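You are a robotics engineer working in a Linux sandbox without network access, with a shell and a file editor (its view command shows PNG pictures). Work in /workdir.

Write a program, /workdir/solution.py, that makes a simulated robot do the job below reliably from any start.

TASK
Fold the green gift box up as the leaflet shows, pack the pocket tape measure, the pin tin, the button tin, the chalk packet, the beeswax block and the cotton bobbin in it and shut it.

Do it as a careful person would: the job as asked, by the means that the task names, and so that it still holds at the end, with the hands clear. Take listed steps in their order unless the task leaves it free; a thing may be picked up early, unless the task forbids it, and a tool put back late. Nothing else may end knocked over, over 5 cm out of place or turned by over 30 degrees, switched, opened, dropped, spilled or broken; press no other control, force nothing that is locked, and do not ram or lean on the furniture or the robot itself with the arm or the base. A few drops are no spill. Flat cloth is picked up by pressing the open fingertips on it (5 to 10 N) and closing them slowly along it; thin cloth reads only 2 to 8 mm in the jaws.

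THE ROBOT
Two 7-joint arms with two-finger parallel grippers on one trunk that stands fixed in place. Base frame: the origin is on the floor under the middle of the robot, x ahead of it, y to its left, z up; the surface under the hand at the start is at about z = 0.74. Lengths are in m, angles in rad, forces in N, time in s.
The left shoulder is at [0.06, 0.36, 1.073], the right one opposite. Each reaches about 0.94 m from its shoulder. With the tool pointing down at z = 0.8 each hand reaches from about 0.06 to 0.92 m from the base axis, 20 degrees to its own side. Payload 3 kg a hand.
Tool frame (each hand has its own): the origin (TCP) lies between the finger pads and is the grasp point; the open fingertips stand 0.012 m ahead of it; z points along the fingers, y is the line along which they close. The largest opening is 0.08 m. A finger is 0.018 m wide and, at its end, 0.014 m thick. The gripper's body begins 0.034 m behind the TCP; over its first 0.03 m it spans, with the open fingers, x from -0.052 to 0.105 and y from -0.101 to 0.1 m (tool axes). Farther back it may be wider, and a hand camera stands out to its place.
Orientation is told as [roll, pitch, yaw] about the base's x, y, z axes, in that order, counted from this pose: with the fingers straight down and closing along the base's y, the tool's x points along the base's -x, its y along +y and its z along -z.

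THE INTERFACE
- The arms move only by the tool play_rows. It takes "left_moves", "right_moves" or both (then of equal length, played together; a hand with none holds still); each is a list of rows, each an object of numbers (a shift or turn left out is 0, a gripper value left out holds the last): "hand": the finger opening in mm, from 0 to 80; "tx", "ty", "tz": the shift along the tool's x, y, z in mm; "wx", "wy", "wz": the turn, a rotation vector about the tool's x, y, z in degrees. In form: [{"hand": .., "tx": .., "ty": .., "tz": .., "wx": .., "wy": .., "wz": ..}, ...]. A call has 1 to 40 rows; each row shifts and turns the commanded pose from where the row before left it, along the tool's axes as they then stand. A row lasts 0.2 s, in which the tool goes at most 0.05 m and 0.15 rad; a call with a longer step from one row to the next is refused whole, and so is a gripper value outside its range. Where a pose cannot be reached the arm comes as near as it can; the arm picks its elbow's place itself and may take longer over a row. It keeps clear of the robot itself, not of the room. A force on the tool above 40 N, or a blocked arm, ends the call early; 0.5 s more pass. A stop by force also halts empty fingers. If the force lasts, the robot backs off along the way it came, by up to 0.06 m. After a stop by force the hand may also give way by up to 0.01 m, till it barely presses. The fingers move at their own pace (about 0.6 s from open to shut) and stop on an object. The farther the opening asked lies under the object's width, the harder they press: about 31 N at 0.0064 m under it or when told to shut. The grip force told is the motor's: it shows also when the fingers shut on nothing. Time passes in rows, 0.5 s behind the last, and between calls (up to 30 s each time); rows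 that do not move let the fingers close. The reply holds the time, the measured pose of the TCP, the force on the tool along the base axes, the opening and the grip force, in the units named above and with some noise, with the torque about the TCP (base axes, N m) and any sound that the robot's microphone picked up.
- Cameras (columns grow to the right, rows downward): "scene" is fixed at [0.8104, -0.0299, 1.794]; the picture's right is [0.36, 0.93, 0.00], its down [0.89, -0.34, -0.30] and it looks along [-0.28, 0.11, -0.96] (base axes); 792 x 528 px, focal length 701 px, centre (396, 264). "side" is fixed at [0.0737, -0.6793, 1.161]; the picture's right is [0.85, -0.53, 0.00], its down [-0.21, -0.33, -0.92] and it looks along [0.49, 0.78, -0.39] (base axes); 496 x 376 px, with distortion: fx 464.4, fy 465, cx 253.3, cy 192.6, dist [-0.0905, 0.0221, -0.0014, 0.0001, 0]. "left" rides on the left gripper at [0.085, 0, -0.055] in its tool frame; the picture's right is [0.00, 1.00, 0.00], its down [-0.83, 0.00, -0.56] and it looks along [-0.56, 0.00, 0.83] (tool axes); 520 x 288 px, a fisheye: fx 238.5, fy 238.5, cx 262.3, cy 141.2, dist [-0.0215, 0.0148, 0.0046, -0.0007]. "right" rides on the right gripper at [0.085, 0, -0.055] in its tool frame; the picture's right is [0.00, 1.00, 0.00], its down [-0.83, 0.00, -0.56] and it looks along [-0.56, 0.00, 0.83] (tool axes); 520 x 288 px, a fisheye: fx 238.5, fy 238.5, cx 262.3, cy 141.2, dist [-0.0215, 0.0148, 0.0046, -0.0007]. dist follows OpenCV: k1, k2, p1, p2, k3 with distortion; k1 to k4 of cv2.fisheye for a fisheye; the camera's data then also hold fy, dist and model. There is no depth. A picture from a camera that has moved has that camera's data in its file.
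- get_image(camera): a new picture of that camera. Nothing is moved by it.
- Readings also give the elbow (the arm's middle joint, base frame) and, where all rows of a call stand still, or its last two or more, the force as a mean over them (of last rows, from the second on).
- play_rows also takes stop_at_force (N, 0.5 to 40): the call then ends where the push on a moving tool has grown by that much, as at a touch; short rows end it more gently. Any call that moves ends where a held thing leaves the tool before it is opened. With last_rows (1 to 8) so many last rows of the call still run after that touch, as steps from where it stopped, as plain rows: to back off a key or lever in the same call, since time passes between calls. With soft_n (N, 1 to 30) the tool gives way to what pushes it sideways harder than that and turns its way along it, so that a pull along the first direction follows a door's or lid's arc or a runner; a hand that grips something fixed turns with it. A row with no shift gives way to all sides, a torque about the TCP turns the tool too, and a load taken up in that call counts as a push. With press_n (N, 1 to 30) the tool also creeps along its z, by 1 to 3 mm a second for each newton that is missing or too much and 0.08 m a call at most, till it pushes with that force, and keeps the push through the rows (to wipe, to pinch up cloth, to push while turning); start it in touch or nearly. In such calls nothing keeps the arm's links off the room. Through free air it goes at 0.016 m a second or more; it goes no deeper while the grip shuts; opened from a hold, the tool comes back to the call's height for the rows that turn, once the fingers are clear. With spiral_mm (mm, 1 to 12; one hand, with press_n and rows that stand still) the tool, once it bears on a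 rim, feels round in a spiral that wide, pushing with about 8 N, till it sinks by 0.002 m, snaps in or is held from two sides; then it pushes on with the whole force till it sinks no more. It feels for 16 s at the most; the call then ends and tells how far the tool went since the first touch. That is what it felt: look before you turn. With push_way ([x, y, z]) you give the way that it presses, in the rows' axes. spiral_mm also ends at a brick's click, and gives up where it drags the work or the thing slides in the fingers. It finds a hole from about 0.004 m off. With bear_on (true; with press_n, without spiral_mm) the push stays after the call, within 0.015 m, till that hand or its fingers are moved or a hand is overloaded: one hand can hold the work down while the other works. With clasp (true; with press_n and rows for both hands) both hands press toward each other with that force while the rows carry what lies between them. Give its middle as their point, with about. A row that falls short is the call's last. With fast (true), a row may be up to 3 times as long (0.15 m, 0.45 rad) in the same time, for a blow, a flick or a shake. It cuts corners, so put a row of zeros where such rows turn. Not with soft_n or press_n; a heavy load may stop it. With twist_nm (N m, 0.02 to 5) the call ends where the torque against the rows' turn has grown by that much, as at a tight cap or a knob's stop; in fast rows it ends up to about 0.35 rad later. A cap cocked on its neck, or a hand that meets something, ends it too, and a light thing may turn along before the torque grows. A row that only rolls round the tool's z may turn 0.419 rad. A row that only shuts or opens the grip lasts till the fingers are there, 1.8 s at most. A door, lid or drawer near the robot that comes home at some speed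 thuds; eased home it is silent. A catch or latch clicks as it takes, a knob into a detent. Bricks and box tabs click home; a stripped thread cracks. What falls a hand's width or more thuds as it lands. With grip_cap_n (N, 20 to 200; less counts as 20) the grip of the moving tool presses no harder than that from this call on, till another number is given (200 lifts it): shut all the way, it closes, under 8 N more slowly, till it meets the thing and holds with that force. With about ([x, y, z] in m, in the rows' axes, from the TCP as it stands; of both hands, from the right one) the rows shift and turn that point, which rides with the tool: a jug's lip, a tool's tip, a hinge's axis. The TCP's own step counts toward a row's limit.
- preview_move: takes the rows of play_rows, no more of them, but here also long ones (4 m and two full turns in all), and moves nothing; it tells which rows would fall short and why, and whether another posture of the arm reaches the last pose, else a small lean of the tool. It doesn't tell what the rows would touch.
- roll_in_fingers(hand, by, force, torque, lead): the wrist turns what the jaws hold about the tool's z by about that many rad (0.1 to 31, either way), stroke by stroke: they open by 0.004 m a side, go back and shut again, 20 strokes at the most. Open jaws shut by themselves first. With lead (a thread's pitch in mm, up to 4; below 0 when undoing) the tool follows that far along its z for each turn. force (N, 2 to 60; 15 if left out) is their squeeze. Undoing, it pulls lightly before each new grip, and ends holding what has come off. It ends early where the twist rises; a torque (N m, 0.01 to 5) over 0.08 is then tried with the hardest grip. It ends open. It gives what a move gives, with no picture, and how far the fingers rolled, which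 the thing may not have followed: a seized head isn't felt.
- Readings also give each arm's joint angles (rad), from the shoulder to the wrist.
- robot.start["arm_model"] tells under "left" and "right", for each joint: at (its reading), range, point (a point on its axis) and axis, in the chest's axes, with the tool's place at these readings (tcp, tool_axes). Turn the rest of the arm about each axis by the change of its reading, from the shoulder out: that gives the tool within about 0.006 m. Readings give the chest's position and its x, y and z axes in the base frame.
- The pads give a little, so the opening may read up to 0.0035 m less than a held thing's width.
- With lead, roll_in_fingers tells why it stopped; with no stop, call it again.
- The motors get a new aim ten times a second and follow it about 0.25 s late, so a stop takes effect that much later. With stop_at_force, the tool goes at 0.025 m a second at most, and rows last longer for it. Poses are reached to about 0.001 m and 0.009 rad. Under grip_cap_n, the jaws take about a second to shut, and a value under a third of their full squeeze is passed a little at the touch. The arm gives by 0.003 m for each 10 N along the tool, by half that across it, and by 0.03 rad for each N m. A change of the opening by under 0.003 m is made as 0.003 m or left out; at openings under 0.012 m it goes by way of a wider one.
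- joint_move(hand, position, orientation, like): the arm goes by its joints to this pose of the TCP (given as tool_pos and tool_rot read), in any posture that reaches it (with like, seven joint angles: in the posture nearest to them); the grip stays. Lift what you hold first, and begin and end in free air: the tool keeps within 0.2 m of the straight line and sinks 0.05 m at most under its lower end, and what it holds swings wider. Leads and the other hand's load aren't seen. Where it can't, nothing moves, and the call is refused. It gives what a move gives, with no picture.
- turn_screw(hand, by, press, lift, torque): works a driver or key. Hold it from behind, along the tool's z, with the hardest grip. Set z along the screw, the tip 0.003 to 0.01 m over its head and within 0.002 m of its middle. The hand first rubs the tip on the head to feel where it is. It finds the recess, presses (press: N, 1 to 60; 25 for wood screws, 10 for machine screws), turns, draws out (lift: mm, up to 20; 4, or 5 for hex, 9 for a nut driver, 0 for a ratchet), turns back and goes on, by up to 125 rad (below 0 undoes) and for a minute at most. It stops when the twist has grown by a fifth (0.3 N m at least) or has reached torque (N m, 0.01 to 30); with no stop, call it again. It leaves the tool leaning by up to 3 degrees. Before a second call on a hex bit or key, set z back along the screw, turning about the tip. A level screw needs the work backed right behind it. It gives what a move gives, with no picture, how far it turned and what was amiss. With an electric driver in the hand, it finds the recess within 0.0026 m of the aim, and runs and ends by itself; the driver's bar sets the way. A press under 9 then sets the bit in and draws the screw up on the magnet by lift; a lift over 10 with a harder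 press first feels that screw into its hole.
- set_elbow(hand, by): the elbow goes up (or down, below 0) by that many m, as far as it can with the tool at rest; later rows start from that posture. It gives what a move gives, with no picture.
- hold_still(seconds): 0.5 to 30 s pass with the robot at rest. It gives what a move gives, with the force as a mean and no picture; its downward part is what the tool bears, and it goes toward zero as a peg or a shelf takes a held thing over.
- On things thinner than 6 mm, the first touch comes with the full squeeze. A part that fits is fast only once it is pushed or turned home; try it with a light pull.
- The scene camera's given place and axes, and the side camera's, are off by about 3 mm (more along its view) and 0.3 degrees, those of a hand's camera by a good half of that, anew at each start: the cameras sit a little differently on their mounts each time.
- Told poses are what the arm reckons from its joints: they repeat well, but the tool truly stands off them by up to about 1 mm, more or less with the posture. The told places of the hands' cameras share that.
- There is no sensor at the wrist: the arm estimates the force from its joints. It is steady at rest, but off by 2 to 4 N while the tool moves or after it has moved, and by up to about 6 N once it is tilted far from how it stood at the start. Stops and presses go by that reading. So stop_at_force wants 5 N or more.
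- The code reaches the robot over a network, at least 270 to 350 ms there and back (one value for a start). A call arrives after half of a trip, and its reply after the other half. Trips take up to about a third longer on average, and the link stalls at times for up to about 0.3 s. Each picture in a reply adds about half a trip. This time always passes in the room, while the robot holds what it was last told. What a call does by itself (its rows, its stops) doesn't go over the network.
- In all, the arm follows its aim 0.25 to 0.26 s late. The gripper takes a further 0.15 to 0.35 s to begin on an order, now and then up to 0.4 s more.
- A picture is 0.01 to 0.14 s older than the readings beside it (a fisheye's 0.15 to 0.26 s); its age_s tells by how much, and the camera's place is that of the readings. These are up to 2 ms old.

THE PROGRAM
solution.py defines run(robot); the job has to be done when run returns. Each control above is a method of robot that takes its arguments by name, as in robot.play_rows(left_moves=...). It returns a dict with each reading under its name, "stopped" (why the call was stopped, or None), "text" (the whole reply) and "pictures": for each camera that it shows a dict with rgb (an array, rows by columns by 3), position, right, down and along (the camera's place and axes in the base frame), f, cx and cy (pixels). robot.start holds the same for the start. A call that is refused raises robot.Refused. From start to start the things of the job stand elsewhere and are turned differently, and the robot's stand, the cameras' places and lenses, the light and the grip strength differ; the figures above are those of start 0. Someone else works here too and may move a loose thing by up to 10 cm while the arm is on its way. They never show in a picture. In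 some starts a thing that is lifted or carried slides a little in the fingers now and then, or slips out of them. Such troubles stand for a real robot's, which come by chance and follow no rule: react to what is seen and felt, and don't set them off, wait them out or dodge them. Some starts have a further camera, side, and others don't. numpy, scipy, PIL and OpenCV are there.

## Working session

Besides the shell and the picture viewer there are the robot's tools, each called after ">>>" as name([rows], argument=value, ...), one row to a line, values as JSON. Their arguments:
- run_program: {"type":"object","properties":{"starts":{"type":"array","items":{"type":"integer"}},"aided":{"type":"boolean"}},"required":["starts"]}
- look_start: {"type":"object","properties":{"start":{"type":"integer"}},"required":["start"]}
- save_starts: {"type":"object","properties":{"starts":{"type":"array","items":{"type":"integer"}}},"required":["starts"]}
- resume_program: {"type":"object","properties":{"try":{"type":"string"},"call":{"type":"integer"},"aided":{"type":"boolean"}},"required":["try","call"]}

Start 0 reads:
time: 0.0
left_tool_pos: [0.5082, 0.1541, 1.024]
left_tool_rot: [0.0, 0.0, 0.0]
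left_force: [0.0, 0.0, 0.0]
left_wrist_torque: [0.0, 0.0, 0.0]
left_grip_width: 0.0799
left_grasp_force: 0.1
left_joint angles: [0.34, -0.106, 0.089, 2.321, 0.012, 0.925, 0.421]
left_elbow: [0.1031, 0.3368, 1.396]
right_tool_pos: [0.5097, -0.3087, 1.0423]
right_tool_rot: [0.0, 0.0, 0.0]
right_force: [0.0, 0.0, 0.0]
right_wrist_torque: [0.0, 0.0, 0.0]
right_grip_width: 0.0799
right_grasp_force: 0.1
right_joint angles: [0.037, -0.25, 0.075, 2.424, 0.023, 0.967, 0.098]
right_elbow: [0.061, -0.354, 1.3999]
chest position: [-0.0, 0.0001, 1.0731]
chest axes: [[1.0, -0.0004, 0.0], [0.0004, 1.0, 0.0], [0.0, 0.0, 1.0]]
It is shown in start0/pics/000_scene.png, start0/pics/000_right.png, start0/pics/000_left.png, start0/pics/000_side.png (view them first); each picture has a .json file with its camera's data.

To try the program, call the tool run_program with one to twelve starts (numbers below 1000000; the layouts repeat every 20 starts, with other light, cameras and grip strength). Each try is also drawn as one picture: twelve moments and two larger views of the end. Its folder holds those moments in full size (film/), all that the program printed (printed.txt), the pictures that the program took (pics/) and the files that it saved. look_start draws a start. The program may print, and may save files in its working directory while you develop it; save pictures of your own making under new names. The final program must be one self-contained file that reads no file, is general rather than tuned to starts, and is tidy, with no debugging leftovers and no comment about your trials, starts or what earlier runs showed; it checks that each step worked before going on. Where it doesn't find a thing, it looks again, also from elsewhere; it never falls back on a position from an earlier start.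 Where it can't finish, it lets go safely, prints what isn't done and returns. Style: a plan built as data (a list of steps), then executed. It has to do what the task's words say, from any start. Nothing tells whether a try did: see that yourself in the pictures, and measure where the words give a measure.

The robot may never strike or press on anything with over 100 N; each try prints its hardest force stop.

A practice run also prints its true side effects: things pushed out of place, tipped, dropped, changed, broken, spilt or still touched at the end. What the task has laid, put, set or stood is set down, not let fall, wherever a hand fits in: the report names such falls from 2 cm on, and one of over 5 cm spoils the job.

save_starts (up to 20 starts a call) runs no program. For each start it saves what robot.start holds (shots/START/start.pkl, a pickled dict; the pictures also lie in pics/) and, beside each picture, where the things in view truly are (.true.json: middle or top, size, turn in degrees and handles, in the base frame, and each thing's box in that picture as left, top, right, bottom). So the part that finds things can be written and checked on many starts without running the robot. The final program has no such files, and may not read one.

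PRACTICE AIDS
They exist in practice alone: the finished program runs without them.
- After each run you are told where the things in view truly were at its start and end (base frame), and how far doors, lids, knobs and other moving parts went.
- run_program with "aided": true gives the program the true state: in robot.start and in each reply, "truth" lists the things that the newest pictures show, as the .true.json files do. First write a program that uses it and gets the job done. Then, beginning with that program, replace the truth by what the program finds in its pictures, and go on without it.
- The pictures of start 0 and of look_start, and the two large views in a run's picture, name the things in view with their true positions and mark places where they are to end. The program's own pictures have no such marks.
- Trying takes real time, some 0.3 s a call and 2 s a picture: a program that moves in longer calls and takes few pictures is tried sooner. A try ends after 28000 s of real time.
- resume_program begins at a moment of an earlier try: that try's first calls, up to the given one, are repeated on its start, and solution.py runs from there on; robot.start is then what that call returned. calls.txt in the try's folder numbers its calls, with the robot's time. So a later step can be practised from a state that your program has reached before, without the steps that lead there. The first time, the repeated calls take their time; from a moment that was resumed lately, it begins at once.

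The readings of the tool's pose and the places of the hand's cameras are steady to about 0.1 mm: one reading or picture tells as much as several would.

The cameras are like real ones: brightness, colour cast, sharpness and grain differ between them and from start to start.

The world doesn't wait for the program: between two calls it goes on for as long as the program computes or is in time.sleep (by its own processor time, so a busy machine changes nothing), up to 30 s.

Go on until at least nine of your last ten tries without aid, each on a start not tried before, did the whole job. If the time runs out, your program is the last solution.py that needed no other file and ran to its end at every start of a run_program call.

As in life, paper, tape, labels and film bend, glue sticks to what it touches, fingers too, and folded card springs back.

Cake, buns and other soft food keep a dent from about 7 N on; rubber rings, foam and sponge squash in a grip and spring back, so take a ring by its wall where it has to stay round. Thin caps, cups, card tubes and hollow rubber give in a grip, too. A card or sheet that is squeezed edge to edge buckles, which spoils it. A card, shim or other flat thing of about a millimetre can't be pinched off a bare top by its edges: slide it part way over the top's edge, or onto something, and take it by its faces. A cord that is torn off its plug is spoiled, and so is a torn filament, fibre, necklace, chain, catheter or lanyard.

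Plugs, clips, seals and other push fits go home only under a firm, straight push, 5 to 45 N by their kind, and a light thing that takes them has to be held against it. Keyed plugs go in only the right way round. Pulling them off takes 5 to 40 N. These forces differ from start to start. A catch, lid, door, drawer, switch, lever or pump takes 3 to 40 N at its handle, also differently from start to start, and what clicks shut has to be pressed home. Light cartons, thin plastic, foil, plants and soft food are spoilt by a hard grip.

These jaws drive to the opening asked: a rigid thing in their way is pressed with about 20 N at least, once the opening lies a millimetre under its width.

```bash
cd /workdir; ls -laR . | head -50; cat start0/pics/*.json; nproc; free -g; python3 -V; pip list 2>/dev/null
```

```text
.:
total 16
drwxr-xr-x  4 agent agent 4096 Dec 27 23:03 .
drwxr-xr-x 22 root  root  4096 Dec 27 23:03 ..
drwxr-xr-x  2 agent agent 4096 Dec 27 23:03 pics
drwxr-xr-x  3 agent agent 4096 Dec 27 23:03 start0

./pics:
total 8
drwxr-xr-x 2 agent agent 4096 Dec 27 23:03 .
drwxr-xr-x 4 agent agent 4096 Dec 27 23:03 ..

./start0:
total 12
drwxr-xr-x 3 agent agent 4096 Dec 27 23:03 .
drwxr-xr-x 4 agent agent 4096 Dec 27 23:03 ..
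drwxr-xr-x 2 agent agent 4096 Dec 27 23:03 pics

./start0/pics:
total 1400
drwxr-xr-x 2 agent agent   4096 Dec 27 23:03 .
drwxr-xr-x 3 agent agent   4096 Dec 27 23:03 ..
-rw-r--r-- 1 agent agent    272 Jan  1  1970 000_left.json
-rw-r--r-- 1 agent agent 209310 Jan  1  1970 000_left.png
-rw-r--r-- 1 agent agent    273 Jan  1  1970 000_right.json
-rw-r--r-- 1 agent agent 262597 Jan  1  1970 000_right.png
-rw-r--r-- 1 agent agent    197 Jan  1  1970 000_scene.json
-rw-r--r-- 1 agent agent 637041 Jan  1  1970 000_scene.png
-rw-r--r-- 1 agent agent    276 Jan  1  1970 000_side.json
-rw-r--r-- 1 agent agent 289613 Jan  1  1970 000_side.png
{"position": [0.4234, 0.1546, 1.0786], "right": [0.0002, 1.0, 0.0009], "down": [0.8274, -0.0007, 0.5617], "along": [0.5617, 0.0006, -0.8274], "f": 238.5, "cx": 262.3, "cy": 141.2, "fy": 238.5, "dist": [-0.0215, 0.0148, 0.0046, -0.0007], "model": "fisheye", "age_s": 0.191}{"position": [0.4248, -0.3076, 1.0979], "right": [0.0005, 1.0, 0.0006], "down": [0.8277, -0.0008, 0.5613], "along": [0.5613, 0.0003, -0.8277], "f": 238.5, "cx": 262.3, "cy": 141.2, "fy": 238.5, "dist": [-0.0215, 0.0148, 0.0046, -0.0007], "model": "fisheye", "age_s": 0.197}{"position": [0.8104, -0.0299, 1.794], "right": [0.3569, 0.9341, 0.0], "down": [0.8923, -0.3409, -0.2959], "along": [-0.2764, 0.1056, -0.9552], "f": 701.1, "cx": 396.0, "cy": 264.0, "age_s": 0.125}{"position": [0.0737, -0.6793, 1.161], "right": [0.8476, -0.5306, 0.0], "down": [-0.2082, -0.3325, -0.9198], "along": [0.4881, 0.7797, -0.3923], "f": 464.4, "cx": 253.3, "cy": 192.6, "fy": 465.0, "dist": [-0.0905, 0.0221, -0.0014, 0.0001, 0], "model": "radial", "age_s": 0.11}2
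               total        used        free      shared  buff/cache   available
Mem:               3           0           3           0           0           3
Swap:              0           0           0
Python 3.13.15
```

View /workdir/start0/pics/000_scene.png

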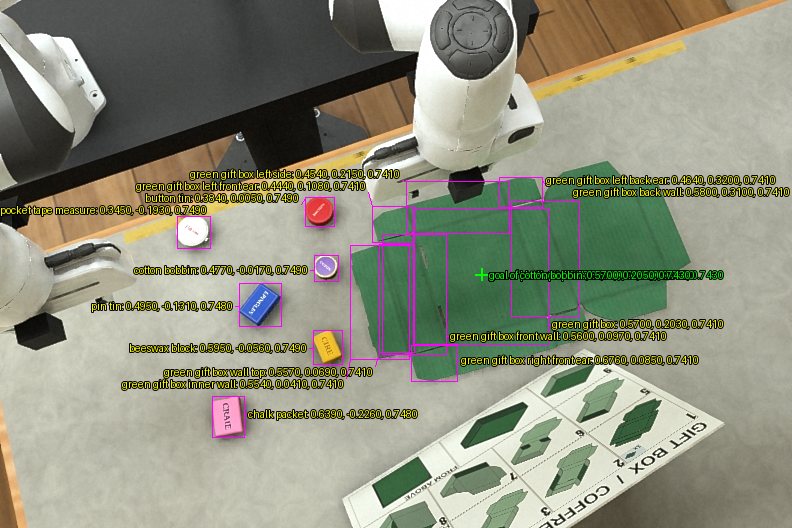

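View /workdir/start0/pics/000_right.png

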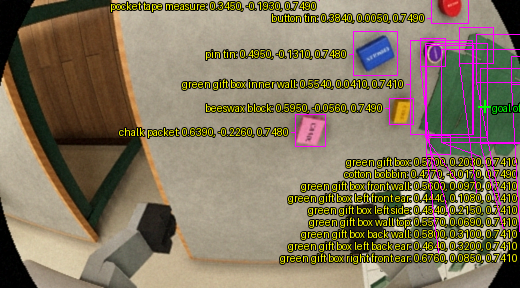

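View /workdir/start0/pics/000_left.png

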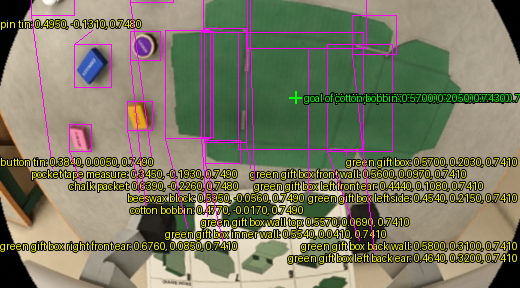

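View /workdir/start0/pics/000_side.png

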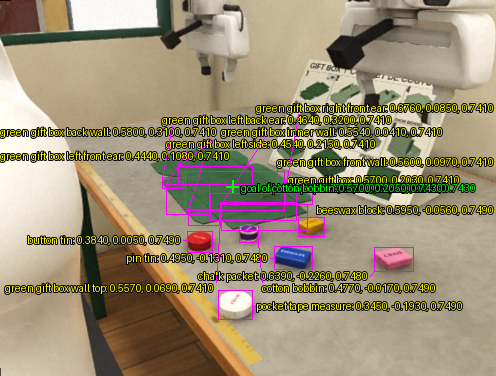

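>>> save_starts(starts=[0,1,2,3,4,5,6,7,8,9,10,11,12,13,14,15,16,17,18,19])

```text
shots/0: start.pkl, pics/000_scene.true.json, pics/000_right.true.json, pics/000_left.true.json, pics/000_side.true.json
shots/1: start.pkl, pics/000_scene.true.json, pics/000_right.true.json, pics/000_left.true.json, pics/000_side.true.json
shots/2: start.pkl, pics/000_scene.true.json, pics/000_right.true.json, pics/000_left.true.json, pics/000_side.true.json
shots/3: start.pkl, pics/000_scene.true.json, pics/000_right.true.json, pics/000_left.true.json, pics/000_side.true.json
shots/4: start.pkl, pics/000_scene.true.json, pics/000_right.true.json, pics/000_left.true.json, pics/000_side.true.json
shots/5: start.pkl, pics/000_scene.true.json, pics/000_right.true.json, pics/000_left.true.json, pics/000_side.true.json
shots/6: start.pkl, pics/000_scene.true.json, pics/000_right.true.json, pics/000_left.true.json, pics/000_side.true.json
shots/7: start.pkl, pics/000_scene.true.json, pics/000_right.true.json, pics/000_left.true.json, pics/000_side.true.json
shots/8: start.pkl, pics/000_scene.true.json, pics/000_right.true.json, pics/000_left.true.json, pics/000_side.true.json
shots/9: start.pkl, pics/000_scene.true.json, pics/000_right.true.json, pics/000_left.true.json, pics/000_side.true.json
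shots/10: start.pkl, pics/000_scene.true.json, pics/000_right.true.json, pics/000_left.true.json, pics/000_side.true.json
shots/11: start.pkl, pics/000_scene.true.json, pics/000_right.true.json, pics/000_left.true.json, pics/000_side.true.json
shots/12: start.pkl, pics/000_scene.true.json, pics/000_right.true.json, pics/000_left.true.json, pics/000_side.true.json
shots/13: start.pkl, pics/000_scene.true.json, pics/000_right.true.json, pics/000_left.true.json, pics/000_side.true.json
shots/14: start.pkl, pics/000_scene.true.json, pics/000_right.true.json, pics/000_left.true.json, pics/000_side.true.json
shots/15: start.pkl, pics/000_scene.true.json, pics/000_right.true.json, pics/000_left.true.json, pics/000_side.true.json
shots/16: start.pkl, pics/000_scene.true.json, pics/000_right.true.json, pics/000_left.true.json, pics/000_side.true.json
shots/17: start.pkl, pics/000_scene.true.json, pics/000_right.true.json, pics/000_left.true.json, pics/000_side.true.json
shots/18: start.pkl, pics/000_scene.true.json, pics/000_right.true.json, pics/000_left.true.json, pics/000_side.true.json
shots/19: start.pkl, pics/000_scene.true.json, pics/000_right.true.json, pics/000_left.true.json, pics/000_side.true.json
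```

```bash
cd /workdir; cat shots/0/pics/000_scene.true.json; echo; python3 -c "
import pickle
d=pickle.load(open('shots/0/start.pkl','rb'))
for k,v in d.items():
    if k=='pictures':
        for c,p in v.items(): print(c,{a:(b if a!='rgb' else b.shape) for a,b in p.items()})
    else: print(k,repr(v))
"; python3 -c "import cv2,scipy,numpy;print(cv2.__version__,scipy.__version__,numpy.__version__)"; python3 -c "import matplotlib" ; python3 -c "import mujoco"; which gcc g++ cc
```

```text
{"time_s": 0.0, "things": [{"name": "green gift box", "centre": [0.57, 0.203, 0.741], "size": [0.183, 0.163, 0.003], "yaw": -6.0, "tilt": 0, "foot_top_z": [0.74, 0.743], "box": [413, 208, 548, 344]}, {"name": "pocket tape measure", "centre": [0.345, -0.193, 0.749], "size": [0.05, 0.05, 0.018], "yaw": 38.0, "tilt": 0, "foot_top_z": [0.74, 0.758], "box": [177, 216, 210, 248]}, {"name": "green gift box inside", "top": [0.57, 0.205, 0.743], "size": [0.156, 0.126], "yaw": -6.0}, {"name": "pin tin", "centre": [0.495, -0.131, 0.748], "size": [0.056, 0.038, 0.017], "yaw": -56.0, "tilt": 0, "foot_top_z": [0.74, 0.757], "box": [239, 283, 281, 326]}, {"name": "button tin", "centre": [0.384, 0.005, 0.749], "size": [0.045, 0.045, 0.018], "yaw": 121.0, "tilt": 0, "foot_top_z": [0.74, 0.758], "box": [305, 197, 334, 226]}, {"name": "chalk packet", "centre": [0.639, -0.226, 0.748], "size": [0.052, 0.04, 0.016], "yaw": -10.0, "tilt": 0, "foot_top_z": [0.74, 0.756], "box": [212, 396, 244, 437]}, {"name": "beeswax block", "centre": [0.595, -0.056, 0.749], "size": [0.044, 0.03, 0.018], "yaw": 3.0, "tilt": 0, "foot_top_z": [0.74, 0.758], "box": [313, 330, 342, 364]}, {"name": "cotton bobbin", "centre": [0.477, -0.017, 0.749], "size": [0.036, 0.036, 0.019], "yaw": 29.0, "tilt": 0, "foot_top_z": [0.74, 0.759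], "box": [314, 255, 338, 281]}, {"name": "green gift box front wall", "centre": [0.56, 0.097, 0.741], "moves": "turns", "axis": [-1.0, 0.1, 0.0], "pivot": [0.562, 0.122, 0.741], "now": -0.0, "shut_open": [90.0, 0.0], "box": [382, 234, 446, 354]}, {"name": "green gift box left front ear", "centre": [0.444, 0.108, 0.741], "handles": [[0.451, 0.084, 0.741]], "moves": "turns", "axis": [-1.0, 0.1, 0.0], "pivot": [0.446, 0.137, 0.741], "now": -0.0, "shut_open": [90.0, 0.0], "box": [372, 206, 414, 242]}, {"name": "green gift box left side", "centre": [0.454, 0.215, 0.741], "moves": "turns", "axis": [0.1, 1.0, 0.0], "pivot": [0.479, 0.212, 0.741], "now": 0.0, "shut_open": [90.0, 0.0], "box": [406, 181, 509, 233]}, {"name": "green gift box wall top", "centre": [0.557, 0.069, 0.741], "moves": "turns", "axis": [-1.0, 0.1, 0.0], "pivot": [0.557, 0.072, 0.741], "now": -0.0, "shut_open": [90.0, 0.0], "box": [379, 244, 414, 352]}, {"name": "green gift box inner wall", "centre": [0.554, 0.041, 0.741], "handles": [[0.553, 0.025, 0.741]], "moves": "turns", "axis": [-1.0, 0.1, 0.0], "pivot": [0.557, 0.066, 0.741], "now": -0.0, "shut_open": [90.0, 0.0], "box": [350, 245, 409, 359]}, {"name": "green gift box back wall", "centre": [0.58, 0.31, 0.741], "moves": "turns", "axis": [1.0, -0.1, 0.0], "pivot": [0.578, 0.285, 0.741], "now": -0.0, "shut_open": [90.0, 0.0], "box": [511, 201, 579, 316]}, {"name": "green gift box left back ear", "centre": [0.464, 0.32, 0.741], "handles": [[0.476, 0.341, 0.741]], "moves": "turns", "axis": [1.0, -0.1, 0.0], "pivot": [0.461, 0.293, 0.741], "now": 0.0, "shut_open": [90.0, 0.0], "box": [499, 177, 542, 207]}, {"name": "green gift box right front ear", "centre": [0.676, 0.085, 0.741], "handles": [[0.669, 0.063, 0.741]], "moves": "turns", "axis": [-1.0, 0.1, 0.0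], "pivot": [0.679, 0.114, 0.741], "now": -0.0, "shut_open": [90.0, 0.0], "box": [411, 345, 457, 381]}]}
stopped None
text 'time: 0.0\nleft_tool_pos: [0.5082, 0.1541, 1.024]\nleft_tool_rot: [0.0, 0.0, 0.0]\nleft_force: [0.0, 0.0, 0.0]\nleft_wrist_torque: [0.0, 0.0, 0.0]\nleft_grip_width: 0.0799\nleft_grasp_force: 0.1\nleft_joint angles: [0.34, -0.106, 0.089, 2.321, 0.012, 0.925, 0.421]\nleft_elbow: [0.1031, 0.3368, 1.396]\nright_tool_pos: [0.5097, -0.3087, 1.0423]\nright_tool_rot: [0.0, 0.0, 0.0]\nright_force: [0.0, 0.0, 0.0]\nright_wrist_torque: [0.0, 0.0, 0.0]\nright_grip_width: 0.0799\nright_grasp_force: 0.1\nright_joint angles: [0.037, -0.25, 0.075, 2.424, 0.023, 0.967, 0.098]\nright_elbow: [0.061, -0.354, 1.3999]\nchest position: [-0.0, 0.0001, 1.0731]\nchest axes: [[1.0, -0.0004, 0.0], [0.0004, 1.0, 0.0], [0.0, 0.0, 1.0]]'
time 0.0
left_tool_pos [0.5082, 0.1541, 1.024]
left_tool_rot [0.0, 0.0, 0.0]
left_force [0.0, 0.0, 0.0]
left_wrist_torque [0.0, 0.0, 0.0]
left_grip_width 0.0799
left_grasp_force 0.1
left_joint angles [0.34, -0.106, 0.089, 2.321, 0.012, 0.925, 0.421]
left_elbow [0.1031, 0.3368, 1.396]
right_tool_pos [0.5097, -0.3087, 1.0423]
right_tool_rot [0.0, 0.0, 0.0]
right_force [0.0, 0.0, 0.0]
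right_wrist_torque [0.0, 0.0, 0.0]
right_grip_width 0.0799
right_grasp_force 0.1
right_joint angles [0.037, -0.25, 0.075, 2.424, 0.023, 0.967, 0.098]
right_elbow [0.061, -0.354, 1.3999]
chest position [-0.0, 0.0001, 1.0731]
chest axes [[1.0, -0.0004, 0.0], [0.0004, 1.0, 0.0], [0.0, 0.0, 1.0]]
scene {'position': array([ 0.8104, -0.0299,  1.794 ]), 'right': array([0.3569, 0.9341, 0.    ]), 'down': array([ 0.8923, -0.3409, -0.2959]), 'along': array([-0.2764,  0.1056, -0.9552]), 'f': 701.1, 'cx': 396.0, 'cy': 264.0, 'age_s': 0.125, 'rgb': (528, 792, 3)}
right {'position': array([ 0.4248, -0.3076,  1.0979]), 'right': array([5.e-04, 1.e+00, 6.e-04]), 'down': array([ 8.277e-01, -8.000e-04,  5.613e-01]), 'along': array([ 5.613e-01,  3.000e-04, -8.277e-01]), 'f': 238.5, 'cx': 262.3, 'cy': 141.2, 'fy': 238.5, 'dist': array([-0.0215,  0.0148,  0.0046, -0.0007]), 'model': 'fisheye', 'age_s': 0.197, 'rgb': (288, 520, 3)}
left {'position': array([0.4234, 0.1546, 1.0786]), 'right': array([2.e-04, 1.e+00, 9.e-04]), 'down': array([ 8.274e-01, -7.000e-04,  5.617e-01]), 'along': array([ 5.617e-01,  6.000e-04, -8.274e-01]), 'f': 238.5, 'cx': 262.3, 'cy': 141.2, 'fy': 238.5, 'dist': array([-0.0215,  0.0148,  0.0046, -0.0007]), 'model': 'fisheye', 'age_s': 0.191, 'rgb': (288, 520, 3)}
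side {'position': array([ 0.0737, -0.6793,  1.161 ]), 'right': array([ 0.8476, -0.5306,  0.    ]), 'down': array([-0.2082, -0.3325, -0.9198]), 'along': array([ 0.4881,  0.7797, -0.3923]), 'f': 464.4, 'cx': 253.3, 'cy': 192.6, 'fy': 465.0, 'dist': array([-0.0905,  0.0221, -0.0014,  0.0001,  0.    ]), 'model': 'radial', 'age_s': 0.11, 'rgb': (376, 496, 3)}
arm_model {'left': {'at': [0.34016, -0.10629, 0.08901, 2.32181, 0.01187, 0.92485, 0.42132], 'range': [[-2.86234, 2.86234], [-1.72788, 1.72788], [-2.86234, 2.86234], [0.10472, 3.03687], [-2.86234, 2.86234], [-0.57596, 3.12414], [-3.64774, 2.07694]], 'point': [[0.06, 0.36, 0.0], [0.06, 0.36, 0.0], [0.0284, 0.3712, 0.3142], [0.103, 0.337, 0.3229], [0.4278, 0.1902, 0.1579], [0.4278, 0.1902, 0.1579], [0.5082, 0.1542, 0.051]], 'axis': [[0.0, 0.0, -1.0], [0.3337, 0.9427, 0.0], [0.0999, -0.0354, -0.9944], [0.4157, 0.9095, 0.0094], [-0.729, 0.327, 0.6013], [0.4093, 0.9124, 0.0], [-0.0006, 0.0003, 1.0]], 'slides': [False, False, False, False, False, False, False], 'tcp': [0.5082, 0.1542, -0.049], 'tool_axes': [[-1.0, 0.0002, -0.0006], [0.0002, 1.0, -0.0003], [0.0006, -0.0003, -1.0]]}, 'right': {'at': [0.03648, -0.25011, 0.07522, 2.42409, 0.02234, 0.96691, 0.09721], 'range': [[-2.86234, 2.86234], [-1.72788, 1.72788], [-2.86234, 2.86234], [0.10472, 3.03687], [-2.86234, 2.86234], [-0.57596, 3.12414], [-3.64774, 2.07694]], 'point': [[0.06, -0.36, 0.0], [0.06, -0.36, 0.0], [-0.0182, -0.3629, 0.3062], [0.0613, -0.3537, 0.3265], [0.4223, -0.3169, 0.1764], [0.4223, -0.3169, 0.1764], [0.5099, -0.3084, 0.0694]], 'axis': [[0.0, 0.0, 1.0], [-0.0365, 0.9993, 0.0], [-0.2474, -0.009, 0.9689], [-0.1092, 0.9938, -0.0186], [0.8194, 0.0794, -0.5677], [-0.0966, 0.9953, -0.0002], [0.0001, -0.0002, -1.0]], 'slides': [False, False, False, False, False,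 False, False], 'tcp': [0.5099, -0.3084, -0.0306], 'tool_axes': [[-1.0, 0.0004, -0.0001], [0.0004, 1.0, -0.0002], [0.0001, -0.0002, -1.0]]}}
4.12.0 1.16.1 2.3.5Traceback (most recent call last):
  File "<string>", line 1, in <module>
    import matplotlib
ModuleNotFoundError: No module named 'matplotlib'
which: no gcc in (/usr/local/sbin:/usr/local/bin:/usr/sbin:/usr/bin:/sbin:/bin)
which: no g++ in (/usr/local/sbin:/usr/local/bin:/usr/sbin:/usr/bin:/sbin:/bin)
which: no cc in (/usr/local/sbin:/usr/local/bin:/usr/sbin:/usr/bin:/sbin:/bin)
```

View /workdir/shots/0/pics/000_scene.png

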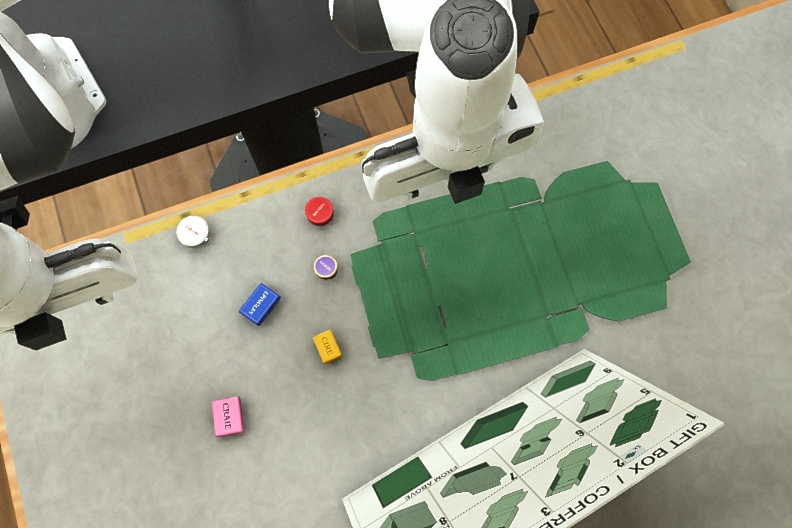

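```bash
cd /workdir; mkdir -p tmp; cat > tmp/mont.py <<'E'
import cv2,numpy as np
for k in range(4):
    ims=[]
    for s in range(k*6,min(20,k*6+6)):
        im=cv2.imread(f'shots/{s}/pics/000_scene.png'); im=cv2.resize(im,(792,528)); cv2.putText(im,str(s),(10,40),0,1.2,(0,0,255),3); ims.append(im)
    while len(ims)<6: ims.append(np.zeros_like(ims[0]))
    cv2.imwrite(f'tmp/m{k}.jpg',np.vstack([np.hstack(ims[i:i+2]) for i in (0,2,4)]))
E
python3 tmp/mont.py; python3 - <<'E'
import json,pickle
for s in range(20):
    t=json.load(open(f'shots/{s}/pics/000_scene.true.json'))['things']
    d=pickle.load(open(f'shots/{s}/start.pkl','rb'))
    print(s,[ (x['centre'],x['size'],x['yaw']) for x in t if x['name']=='green gift box'],[ (x['size']) for x in t if x['name']=='green gift box inside'], d['chest position'], d['scene']['rgb'].shape, d['left']['rgb'].shape, d['scene']['position'])
E
```

```text
Traceback (most recent call last):
  File "<stdin>", line 5, in <module>
KeyError: 'scene'
```

View /workdir/tmp/m0.jpg

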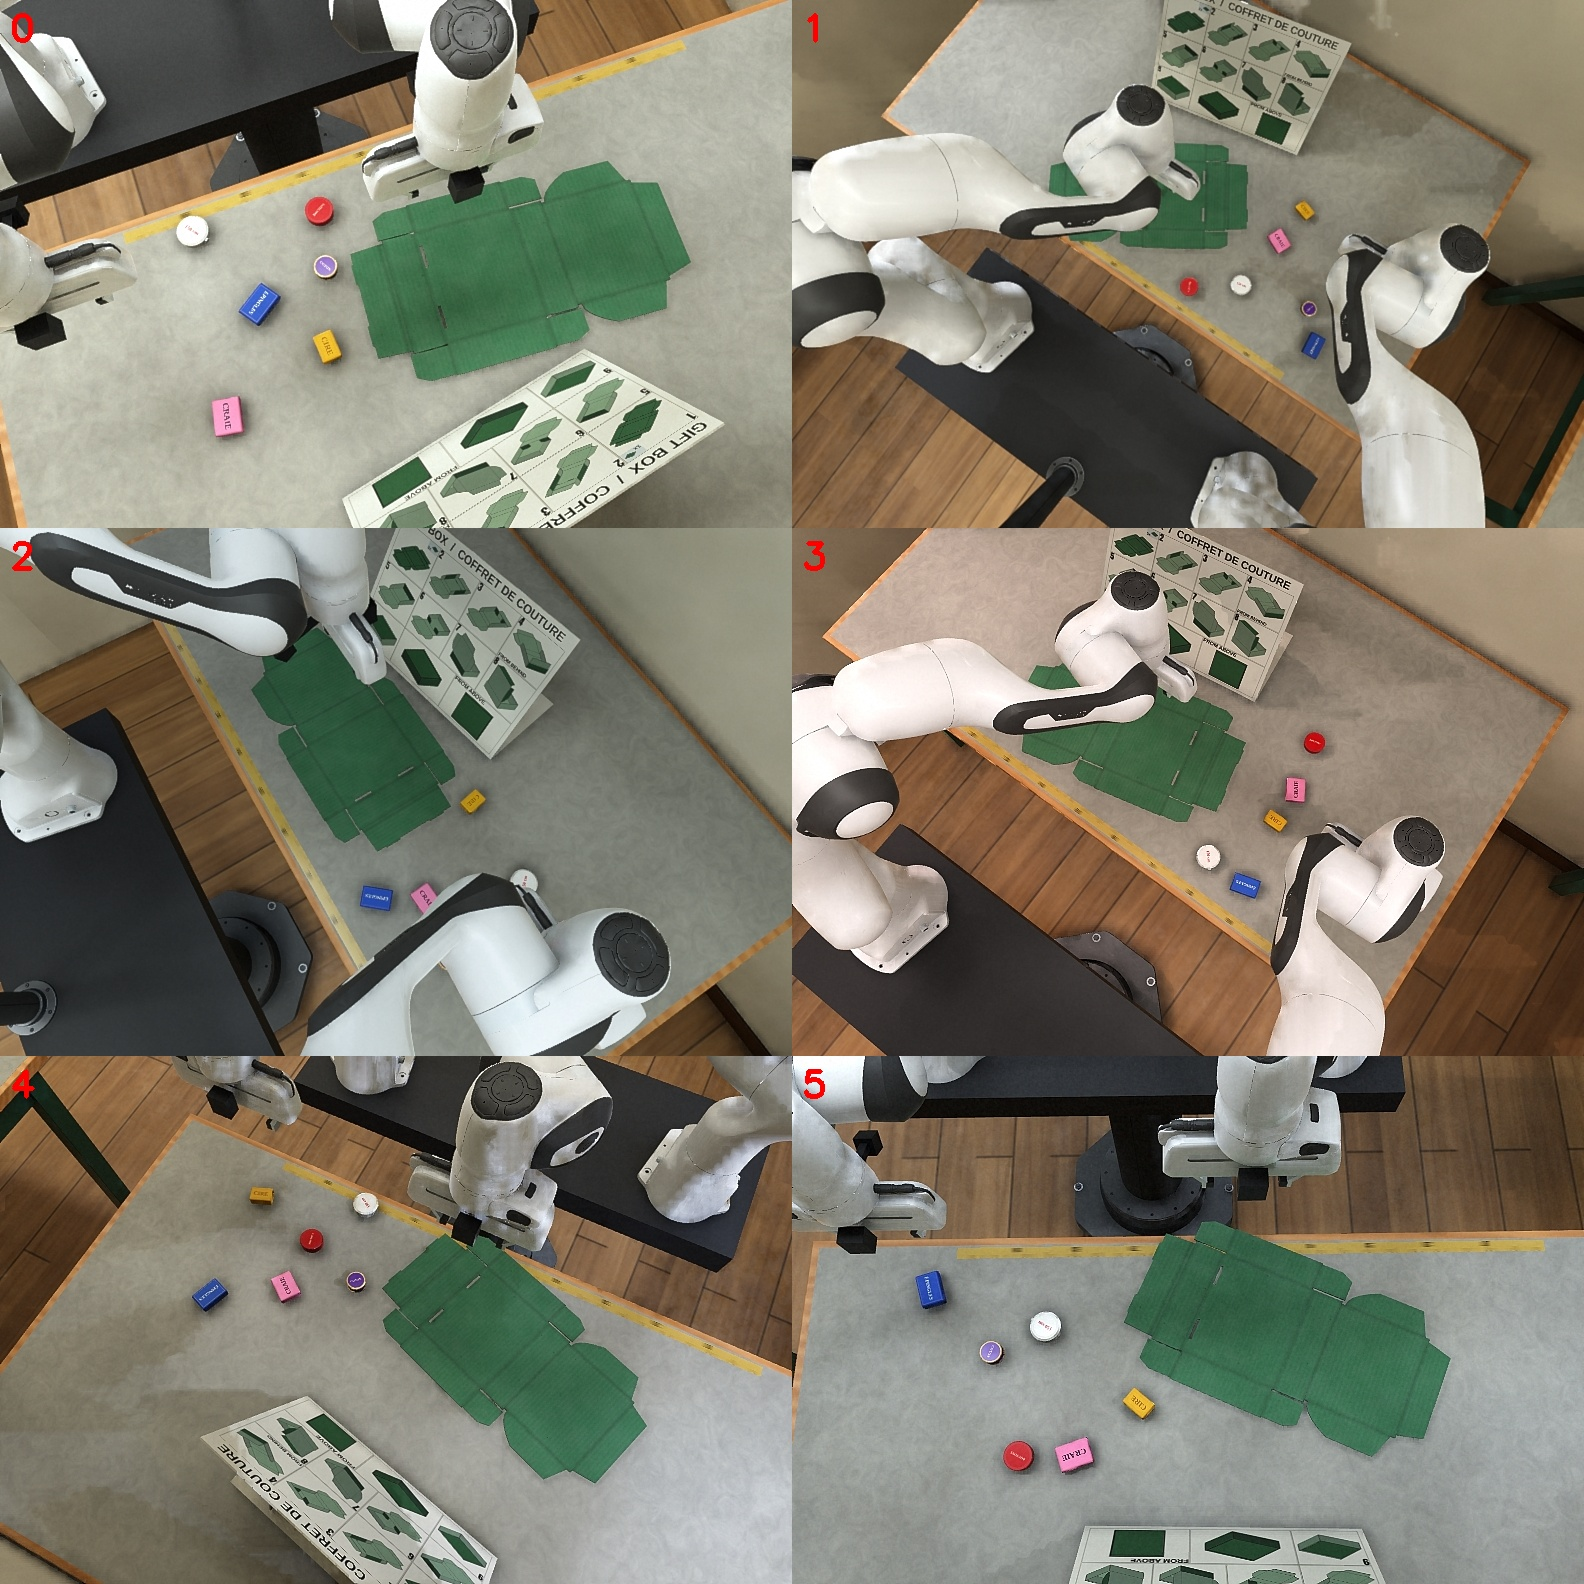

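```bash
cd /workdir; python3 - <<'E'
import json,pickle,glob
for s in range(20):
    T={}
    for f in glob.glob(f'shots/{s}/pics/*.true.json'):
        for x in json.load(open(f))['things']: T[x['name']]=x
    d=pickle.load(open(f'shots/{s}/start.pkl','rb'))
    P=d['pictures']
    b=T['green gift box']
    print(s,b['centre'],b['size'],b['yaw'],T['green gift box inside']['size'], d['chest position'], {c:P[c]['rgb'].shape[:2] for c in P}, P['scene']['position'],P['scene']['f'],P['scene'].get('model'),P['left'].get('model'),P['left']['f'])
    print('    ',[(n[:6],x['centre'][:2],x['size'],x['yaw']) for n,x in T.items() if not n.startswith('green')])
names=set()
for f in glob.glob(f'shots/*/pics/*.true.json'):
    for x in json.load(open(f))['things']: names.add(x['name'])
print(names)
E
```

```text
0 [0.57, 0.203, 0.741] [0.183, 0.163, 0.003] -6.0 [0.156, 0.126] [-0.0, 0.0001, 1.0731] {'scene': (528, 792), 'right': (288, 520), 'left': (288, 520), 'side': (376, 496)} [ 0.8104 -0.0299  1.794 ] 701.1 None fisheye 238.5
     [('pocket', [0.345, -0.193], [0.05, 0.05, 0.018], 38.0), ('pin ti', [0.495, -0.131], [0.056, 0.038, 0.017], -56.0), ('button', [0.384, 0.005], [0.045, 0.045, 0.018], 121.0), ('chalk ', [0.639, -0.226], [0.052, 0.04, 0.016], -10.0), ('beeswa', [0.595, -0.056], [0.044, 0.03, 0.018], 3.0), ('cotton', [0.477, -0.017], [0.036, 0.036, 0.019], 29.0)]
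1 [0.545, 0.175, 0.741] [0.183, 0.163, 0.003] 32.0 [0.156, 0.126] [0.0001, 0.0001, 1.0729] {'scene': (528, 792), 'right': (288, 520), 'left': (288, 520), 'side': (376, 496)} [ 0.2607 -0.0602  1.8725] 453.9 None fisheye 238.5
     [('pocket', [0.443, -0.095], [0.05, 0.05, 0.018], -76.0), ('pin ti', [0.418, -0.321], [0.056, 0.038, 0.017], 5.0), ('button', [0.366, 0.009], [0.045, 0.045, 0.018], -155.0), ('chalk ', [0.59, -0.114], [0.052, 0.04, 0.016], -116.0), ('beeswa', [0.694, -0.125], [0.044, 0.03, 0.018], -108.0), ('cotton', [0.486, -0.265], [0.036, 0.036, 0.019], 166.0)]
2 [0.576, 0.108, 0.741] [0.183, 0.163, 0.003] 1.0 [0.156, 0.126] [0.0001, 0.0001, 1.0729] {'scene': (528, 792), 'right': (288, 520), 'left': (288, 520), 'side': (376, 496)} [ 0.3923 -0.3075  1.7535] 534.5 None fisheye 238.5
     [('pocket', [0.693, -0.276], [0.05, 0.05, 0.018], 45.0), ('pin ti', [0.445, -0.156], [0.056, 0.038, 0.017], 139.0), ('button', [0.591, -0.237], [0.045, 0.045, 0.018], -126.0), ('chalk ', [0.522, -0.208], [0.052, 0.04, 0.016], -87.0), ('beeswa', [0.703, -0.094], [0.044, 0.03, 0.018], -169.0), ('cotton', [0.497, -0.316], [0.036, 0.036, 0.019], -149.0), ('leafle', [0.844, 0.187], [0.42, 0.193, 0.265], -79.0)]
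3 [0.625, 0.158, 0.741] [0.183, 0.163, 0.003] 13.0 [0.156, 0.126] [0.0, 0.0, 1.0732] {'scene': (528, 792), 'right': (288, 520), 'left': (288, 520), 'side': (376, 496)} [ 0.2863 -0.194   2.0944] 644.7 None fisheye 238.5
     [('pocket', [0.491, -0.087], [0.05, 0.05, 0.018], -138.0), ('pin ti', [0.487, -0.184], [0.056, 0.038, 0.017], 106.0), ('button', [0.834, -0.129], [0.045, 0.045, 0.018], -76.0), ('chalk ', [0.72, -0.155], [0.052, 0.04, 0.016], 31.0), ('beeswa', [0.637, -0.157], [0.044, 0.03, 0.018], 89.0), ('cotton', [0.629, -0.264], [0.036, 0.036, 0.019], 112.0), ('leafle', [0.911, 0.253], [0.42, 0.193, 0.265], -83.0)]
4 [0.505, 0.113, 0.741] [0.183, 0.163, 0.003] -20.0 [0.156, 0.126] [0.0001, 0.0001, 1.073] {'scene': (528, 792), 'right': (288, 520), 'left': (288, 520), 'side': (376, 496)} [0.9158 0.1291 1.7766] 588.7 None fisheye 238.5
     [('pocket', [0.377, -0.201], [0.05, 0.05, 0.018], -119.0), ('pin ti', [0.681, -0.375], [0.056, 0.038, 0.017], -20.0), ('button', [0.495, -0.259], [0.045, 0.045, 0.018], -167.0), ('chalk ', [0.603, -0.255], [0.052, 0.04, 0.016], -126.0), ('beeswa', [0.451, -0.399], [0.044, 0.03, 0.018], 111.0), ('cotton', [0.535, -0.14], [0.036, 0.036, 0.019], 131.0)]
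5 [0.588, 0.19, 0.741] [0.183, 0.163, 0.003] -24.0 [0.156, 0.126] [0.0001, 0.0, 1.073] {'scene': (528, 792), 'right': (288, 520), 'left': (288, 520), 'side': (376, 496)} [0.8893 0.0887 1.8397] 685.4 None fisheye 238.5
     [('pocket', [0.598, -0.141], [0.05, 0.05, 0.018], -120.0), ('pin ti', [0.531, -0.336], [0.056, 0.038, 0.017], 17.0), ('button', [0.805, -0.175], [0.045, 0.045, 0.018], -117.0), ('chalk ', [0.804, -0.089], [0.052, 0.04, 0.016], -71.0), ('beeswa', [0.726, 0.011], [0.044, 0.03, 0.018], -131.0), ('cotton', [0.64, -0.227], [0.036, 0.036, 0.019], -21.0)]
6 [0.466, 0.037, 0.741] [0.183, 0.163, 0.003] 12.0 [0.156, 0.126] [0.0001, -0.0, 1.0732] {'scene': (528, 792), 'right': (288, 520), 'left': (288, 520), 'side': (376, 496)} [ 0.3114 -0.1197  1.7898] 393.3 None fisheye 238.5
     [('pocket', [0.6, -0.256], [0.05, 0.05, 0.018], 162.0), ('pin ti', [0.304, -0.157], [0.056, 0.038, 0.017], -22.0), ('button', [0.35, -0.27], [0.045, 0.045, 0.018], 56.0), ('chalk ', [0.502, -0.253], [0.052, 0.04, 0.016], 55.0), ('beeswa', [0.417, -0.348], [0.044, 0.03, 0.018], 55.0), ('cotton', [0.514, -0.385], [0.036, 0.036, 0.019], 59.0), ('leafle', [0.759, 0.191], [0.42, 0.193, 0.265], -79.0)]
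7 [0.569, 0.038, 0.741] [0.183, 0.163, 0.003] 1.0 [0.156, 0.126] [-0.0001, 0.0001, 1.0732] {'scene': (528, 792), 'right': (288, 520), 'left': (288, 520), 'side': (376, 496)} [0.8333 0.074  1.7512] 528.2 None fisheye 238.5
     [('pocket', [0.498, -0.224], [0.05, 0.05, 0.018], -35.0), ('pin ti', [0.685, -0.32], [0.056, 0.038, 0.017], 176.0), ('button', [0.643, -0.215], [0.045, 0.045, 0.018], -112.0), ('chalk ', [0.756, -0.197], [0.052, 0.04, 0.016], -85.0), ('beeswa', [0.773, -0.332], [0.044, 0.03, 0.018], 100.0), ('cotton', [0.772, -0.104], [0.036, 0.036, 0.019], -104.0)]
8 [0.39, 0.113, 0.741] [0.183, 0.163, 0.003] 7.0 [0.156, 0.126] [0.0001, 0.0002, 1.073] {'scene': (528, 792), 'right': (288, 520), 'left': (288, 520), 'side': (376, 496)} [ 0.1277 -0.1434  1.7449] 476.9 None fisheye 238.5
     [('pocket', [0.475, -0.134], [0.05, 0.05, 0.018], 127.0), ('pin ti', [0.318, -0.18], [0.056, 0.038, 0.017], -145.0), ('button', [0.539, -0.347], [0.045, 0.045, 0.018], 169.0), ('chalk ', [0.567, -0.261], [0.052, 0.04, 0.016], -68.0), ('beeswa', [0.568, -0.111], [0.044, 0.03, 0.018], -63.0), ('cotton', [0.379, -0.286], [0.036, 0.036, 0.019], 94.0)]
9 [0.563, 0.165, 0.741] [0.183, 0.163, 0.003] 25.0 [0.156, 0.126] [0.0001, -0.0, 1.0729] {'scene': (528, 792), 'right': (288, 520), 'left': (288, 520), 'side': (376, 496)} [0.8051 0.4023 2.1099] 625.5 None fisheye 238.5
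     [('pocket', [0.691, -0.119], [0.05, 0.05, 0.018], -133.0), ('pin ti', [0.457, -0.047], [0.056, 0.038, 0.017], 125.0), ('button', [0.612, -0.179], [0.045, 0.045, 0.018], 175.0), ('chalk ', [0.463, -0.325], [0.052, 0.04, 0.016], -7.0), ('beeswa', [0.49, -0.18], [0.044, 0.03, 0.018], 165.0), ('cotton', [0.816, -0.227], [0.036, 0.036, 0.019], -116.0)]
10 [0.541, 0.23, 0.741] [0.183, 0.163, 0.003] -50.0 [0.156, 0.126] [-0.0002, -0.0, 1.0731] {'scene': (528, 792), 'right': (288, 520), 'left': (288, 520), 'side': (376, 496)} [0.4166 0.2812 1.857 ] 597.4 None fisheye 238.5
     [('pocket', [0.407, -0.094], [0.05, 0.05, 0.018], -110.0), ('pin ti', [0.464, -0.187], [0.056, 0.038, 0.017], -94.0), ('button', [0.603, -0.043], [0.045, 0.045, 0.018], -29.0), ('chalk ', [0.648, 0.033], [0.052, 0.04, 0.016], 9.0), ('beeswa', [0.53, -0.216], [0.044, 0.03, 0.018], -94.0), ('cotton', [0.616, -0.239], [0.036, 0.036, 0.019], -122.0)]
11 [0.501, 0.095, 0.741] [0.183, 0.163, 0.003] 2.0 [0.156, 0.126] [-0.0, 0.0001, 1.073] {'scene': (528, 792), 'right': (288, 520), 'left': (288, 520), 'side': (376, 496)} [ 0.3634 -0.2982  1.7414] 660.7 None fisheye 238.5
     [('pocket', [0.587, -0.342], [0.05, 0.05, 0.018], -22.0), ('pin ti', [0.53, -0.19], [0.056, 0.038, 0.017], 149.0), ('button', [0.464, -0.265], [0.045, 0.045, 0.018], -102.0), ('chalk ', [0.452, -0.161], [0.052, 0.04, 0.016], 87.0), ('beeswa', [0.666, -0.098], [0.044, 0.03, 0.018], 93.0), ('cotton', [0.708, -0.276], [0.036, 0.036, 0.019], 39.0)]
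12 [0.486, 0.119, 0.741] [0.183, 0.163, 0.003] 23.0 [0.156, 0.126] [-0.0001, -0.0001, 1.0731] {'scene': (528, 792), 'right': (288, 520), 'left': (288, 520), 'side': (376, 496)} [ 0.3995 -0.1282  1.8479] 447.0 None fisheye 238.5
     [('pocket', [0.473, -0.342], [0.05, 0.05, 0.018], 171.0), ('pin ti', [0.543, -0.194], [0.056, 0.038, 0.017], 56.0), ('button', [0.7, -0.093], [0.045, 0.045, 0.018], -128.0), ('chalk ', [0.332, -0.248], [0.052, 0.04, 0.016], 45.0), ('beeswa', [0.586, -0.337], [0.044, 0.03, 0.018], -23.0), ('cotton', [0.407, -0.249], [0.036, 0.036, 0.019], -127.0), ('leafle', [0.898, 0.053], [0.42, 0.193, 0.265], -75.0)]
13 [0.602, 0.271, 0.741] [0.183, 0.163, 0.003] 30.0 [0.156, 0.126] [-0.0003, -0.0, 1.073] {'scene': (528, 792), 'right': (288, 520), 'left': (288, 520), 'side': (376, 496)} [0.8941 0.2772 1.8288] 511.5 None fisheye 238.5
     [('pocket', [0.636, -0.077], [0.05, 0.05, 0.018], 81.0), ('pin ti', [0.776, -0.123], [0.056, 0.038, 0.017], 25.0), ('button', [0.561, -0.007], [0.045, 0.045, 0.018], 72.0), ('chalk ', [0.719, 0.041], [0.052, 0.04, 0.016], -55.0), ('beeswa', [0.819, -0.048], [0.044, 0.03, 0.018], 16.0), ('cotton', [0.691, -0.16], [0.036, 0.036, 0.019], -66.0)]
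14 [0.477, 0.194, 0.741] [0.183, 0.163, 0.003] 17.0 [0.156, 0.126] [-0.0, -0.0003, 1.0731] {'scene': (528, 792), 'right': (288, 520), 'left': (288, 520), 'side': (376, 496)} [ 0.0091 -0.1288  2.0562] 665.8 None fisheye 238.5
     [('pocket', [0.49, -0.076], [0.05, 0.05, 0.018], 9.0), ('pin ti', [0.363, -0.185], [0.056, 0.038, 0.017], -119.0), ('button', [0.372, -0.08], [0.045, 0.045, 0.018], -42.0), ('chalk ', [0.455, -0.274], [0.052, 0.04, 0.016], 79.0), ('beeswa', [0.541, -0.203], [0.044, 0.03, 0.018], -65.0), ('cotton', [0.579, -0.101], [0.036, 0.036, 0.019], -93.0)]
15 [0.637, 0.104, 0.741] [0.183, 0.163, 0.003] 8.0 [0.156, 0.126] [0.0, 0.0002, 1.073] {'scene': (528, 792), 'right': (288, 520), 'left': (288, 520), 'side': (376, 496)} [ 0.1281 -0.0231  1.7828] 716.3 None fisheye 238.5
     [('pocket', [0.667, -0.346], [0.05, 0.05, 0.018], -119.0), ('pin ti', [0.56, -0.366], [0.056, 0.038, 0.017], 78.0), ('button', [0.505, -0.202], [0.045, 0.045, 0.018], 118.0), ('chalk ', [0.435, -0.337], [0.052, 0.04, 0.016], 167.0), ('beeswa', [0.651, -0.173], [0.044, 0.03, 0.018], -89.0), ('cotton', [0.714, -0.271], [0.036, 0.036, 0.019], -9.0), ('leafle', [0.905, 0.13], [0.42, 0.193, 0.265], -84.0)]
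16 [0.509, 0.208, 0.741] [0.183, 0.163, 0.003] 19.0 [0.156, 0.126] [0.0, 0.0002, 1.0731] {'scene': (528, 792), 'right': (288, 520), 'left': (288, 520), 'side': (376, 496)} [ 0.3351 -0.0524  1.8159] 488.0 None fisheye 238.5
     [('pocket', [0.35, -0.023], [0.05, 0.05, 0.018], -114.0), ('pin ti', [0.459, -0.241], [0.056, 0.038, 0.017], -135.0), ('button', [0.349, -0.13], [0.045, 0.045, 0.018], 118.0), ('chalk ', [0.636, -0.178], [0.052, 0.04, 0.016], 127.0), ('beeswa', [0.524, -0.093], [0.044, 0.03, 0.018], -106.0), ('cotton', [0.442, -0.161], [0.036, 0.036, 0.019], 69.0), ('leafle', [0.771, 0.28], [0.42, 0.193, 0.265], -83.0)]
17 [0.465, 0.271, 0.741] [0.183, 0.163, 0.003] -9.0 [0.156, 0.126] [-0.0, -0.0, 1.073] {'scene': (528, 792), 'right': (288, 520), 'left': (288, 520), 'side': (376, 496)} [ 0.1317 -0.0226  2.0409] 725.3 None fisheye 238.5
     [('pocket', [0.713, -0.113], [0.05, 0.05, 0.018], -101.0), ('pin ti', [0.597, 0.062], [0.056, 0.038, 0.017], -83.0), ('button', [0.535, -0.146], [0.045, 0.045, 0.018], -107.0), ('chalk ', [0.636, -0.05], [0.052, 0.04, 0.016], -146.0), ('beeswa', [0.721, 0.155], [0.044, 0.03, 0.018], -69.0), ('cotton', [0.683, 0.024], [0.036, 0.036, 0.019], 108.0)]
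18 [0.569, 0.183, 0.741] [0.183, 0.163, 0.003] 12.0 [0.156, 0.126] [0.0, 0.0001, 1.073] {'scene': (528, 792), 'right': (288, 520), 'left': (288, 520), 'side': (376, 496)} [0.4988 0.2374 2.16  ] 631.2 None fisheye 238.5
     [('pocket', [0.439, -0.01], [0.05, 0.05, 0.018], -156.0), ('pin ti', [0.516, -0.093], [0.056, 0.038, 0.017], 19.0), ('button', [0.626, -0.182], [0.045, 0.045, 0.018], -162.0), ('chalk ', [0.621, -0.295], [0.052, 0.04, 0.016], -127.0), ('beeswa', [0.589, -0.087], [0.044, 0.03, 0.018], 72.0), ('cotton', [0.709, -0.197], [0.036, 0.036, 0.019], -154.0)]
19 [0.464, 0.167, 0.741] [0.183, 0.163, 0.003] 8.0 [0.156, 0.126] [-0.0, 0.0001, 1.0731] {'scene': (528, 792), 'right': (288, 520), 'left': (288, 520), 'side': (376, 496)} [ 0.2994 -0.1745  1.7952] 458.8 None fisheye 238.5
     [('pocket', [0.726, -0.172], [0.05, 0.05, 0.018], 46.0), ('pin ti', [0.515, -0.174], [0.056, 0.038, 0.017], 45.0), ('button', [0.433, -0.128], [0.045, 0.045, 0.018], -39.0), ('chalk ', [0.51, -0.272], [0.052, 0.04, 0.016], 18.0), ('beeswa', [0.638, -0.265], [0.044, 0.03, 0.018], 69.0), ('cotton', [0.624, -0.06], [0.036, 0.036, 0.019], 124.0)]
{'green gift box inner wall', 'green gift box left side', 'chalk packet', 'green gift box right front ear', 'leaflet', 'green gift box front wall', 'green gift box', 'pin tin', 'green gift box inside', 'button tin', 'green gift box back wall', 'beeswax block', 'green gift box right back ear', 'green gift box right side', 'green gift box left front ear', 'green gift box right lid wing', 'cotton bobbin', 'green gift box left back ear', 'green gift box left lid wing', 'pocket tape measure', 'green gift box lid', 'green gift box wall top'}
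```

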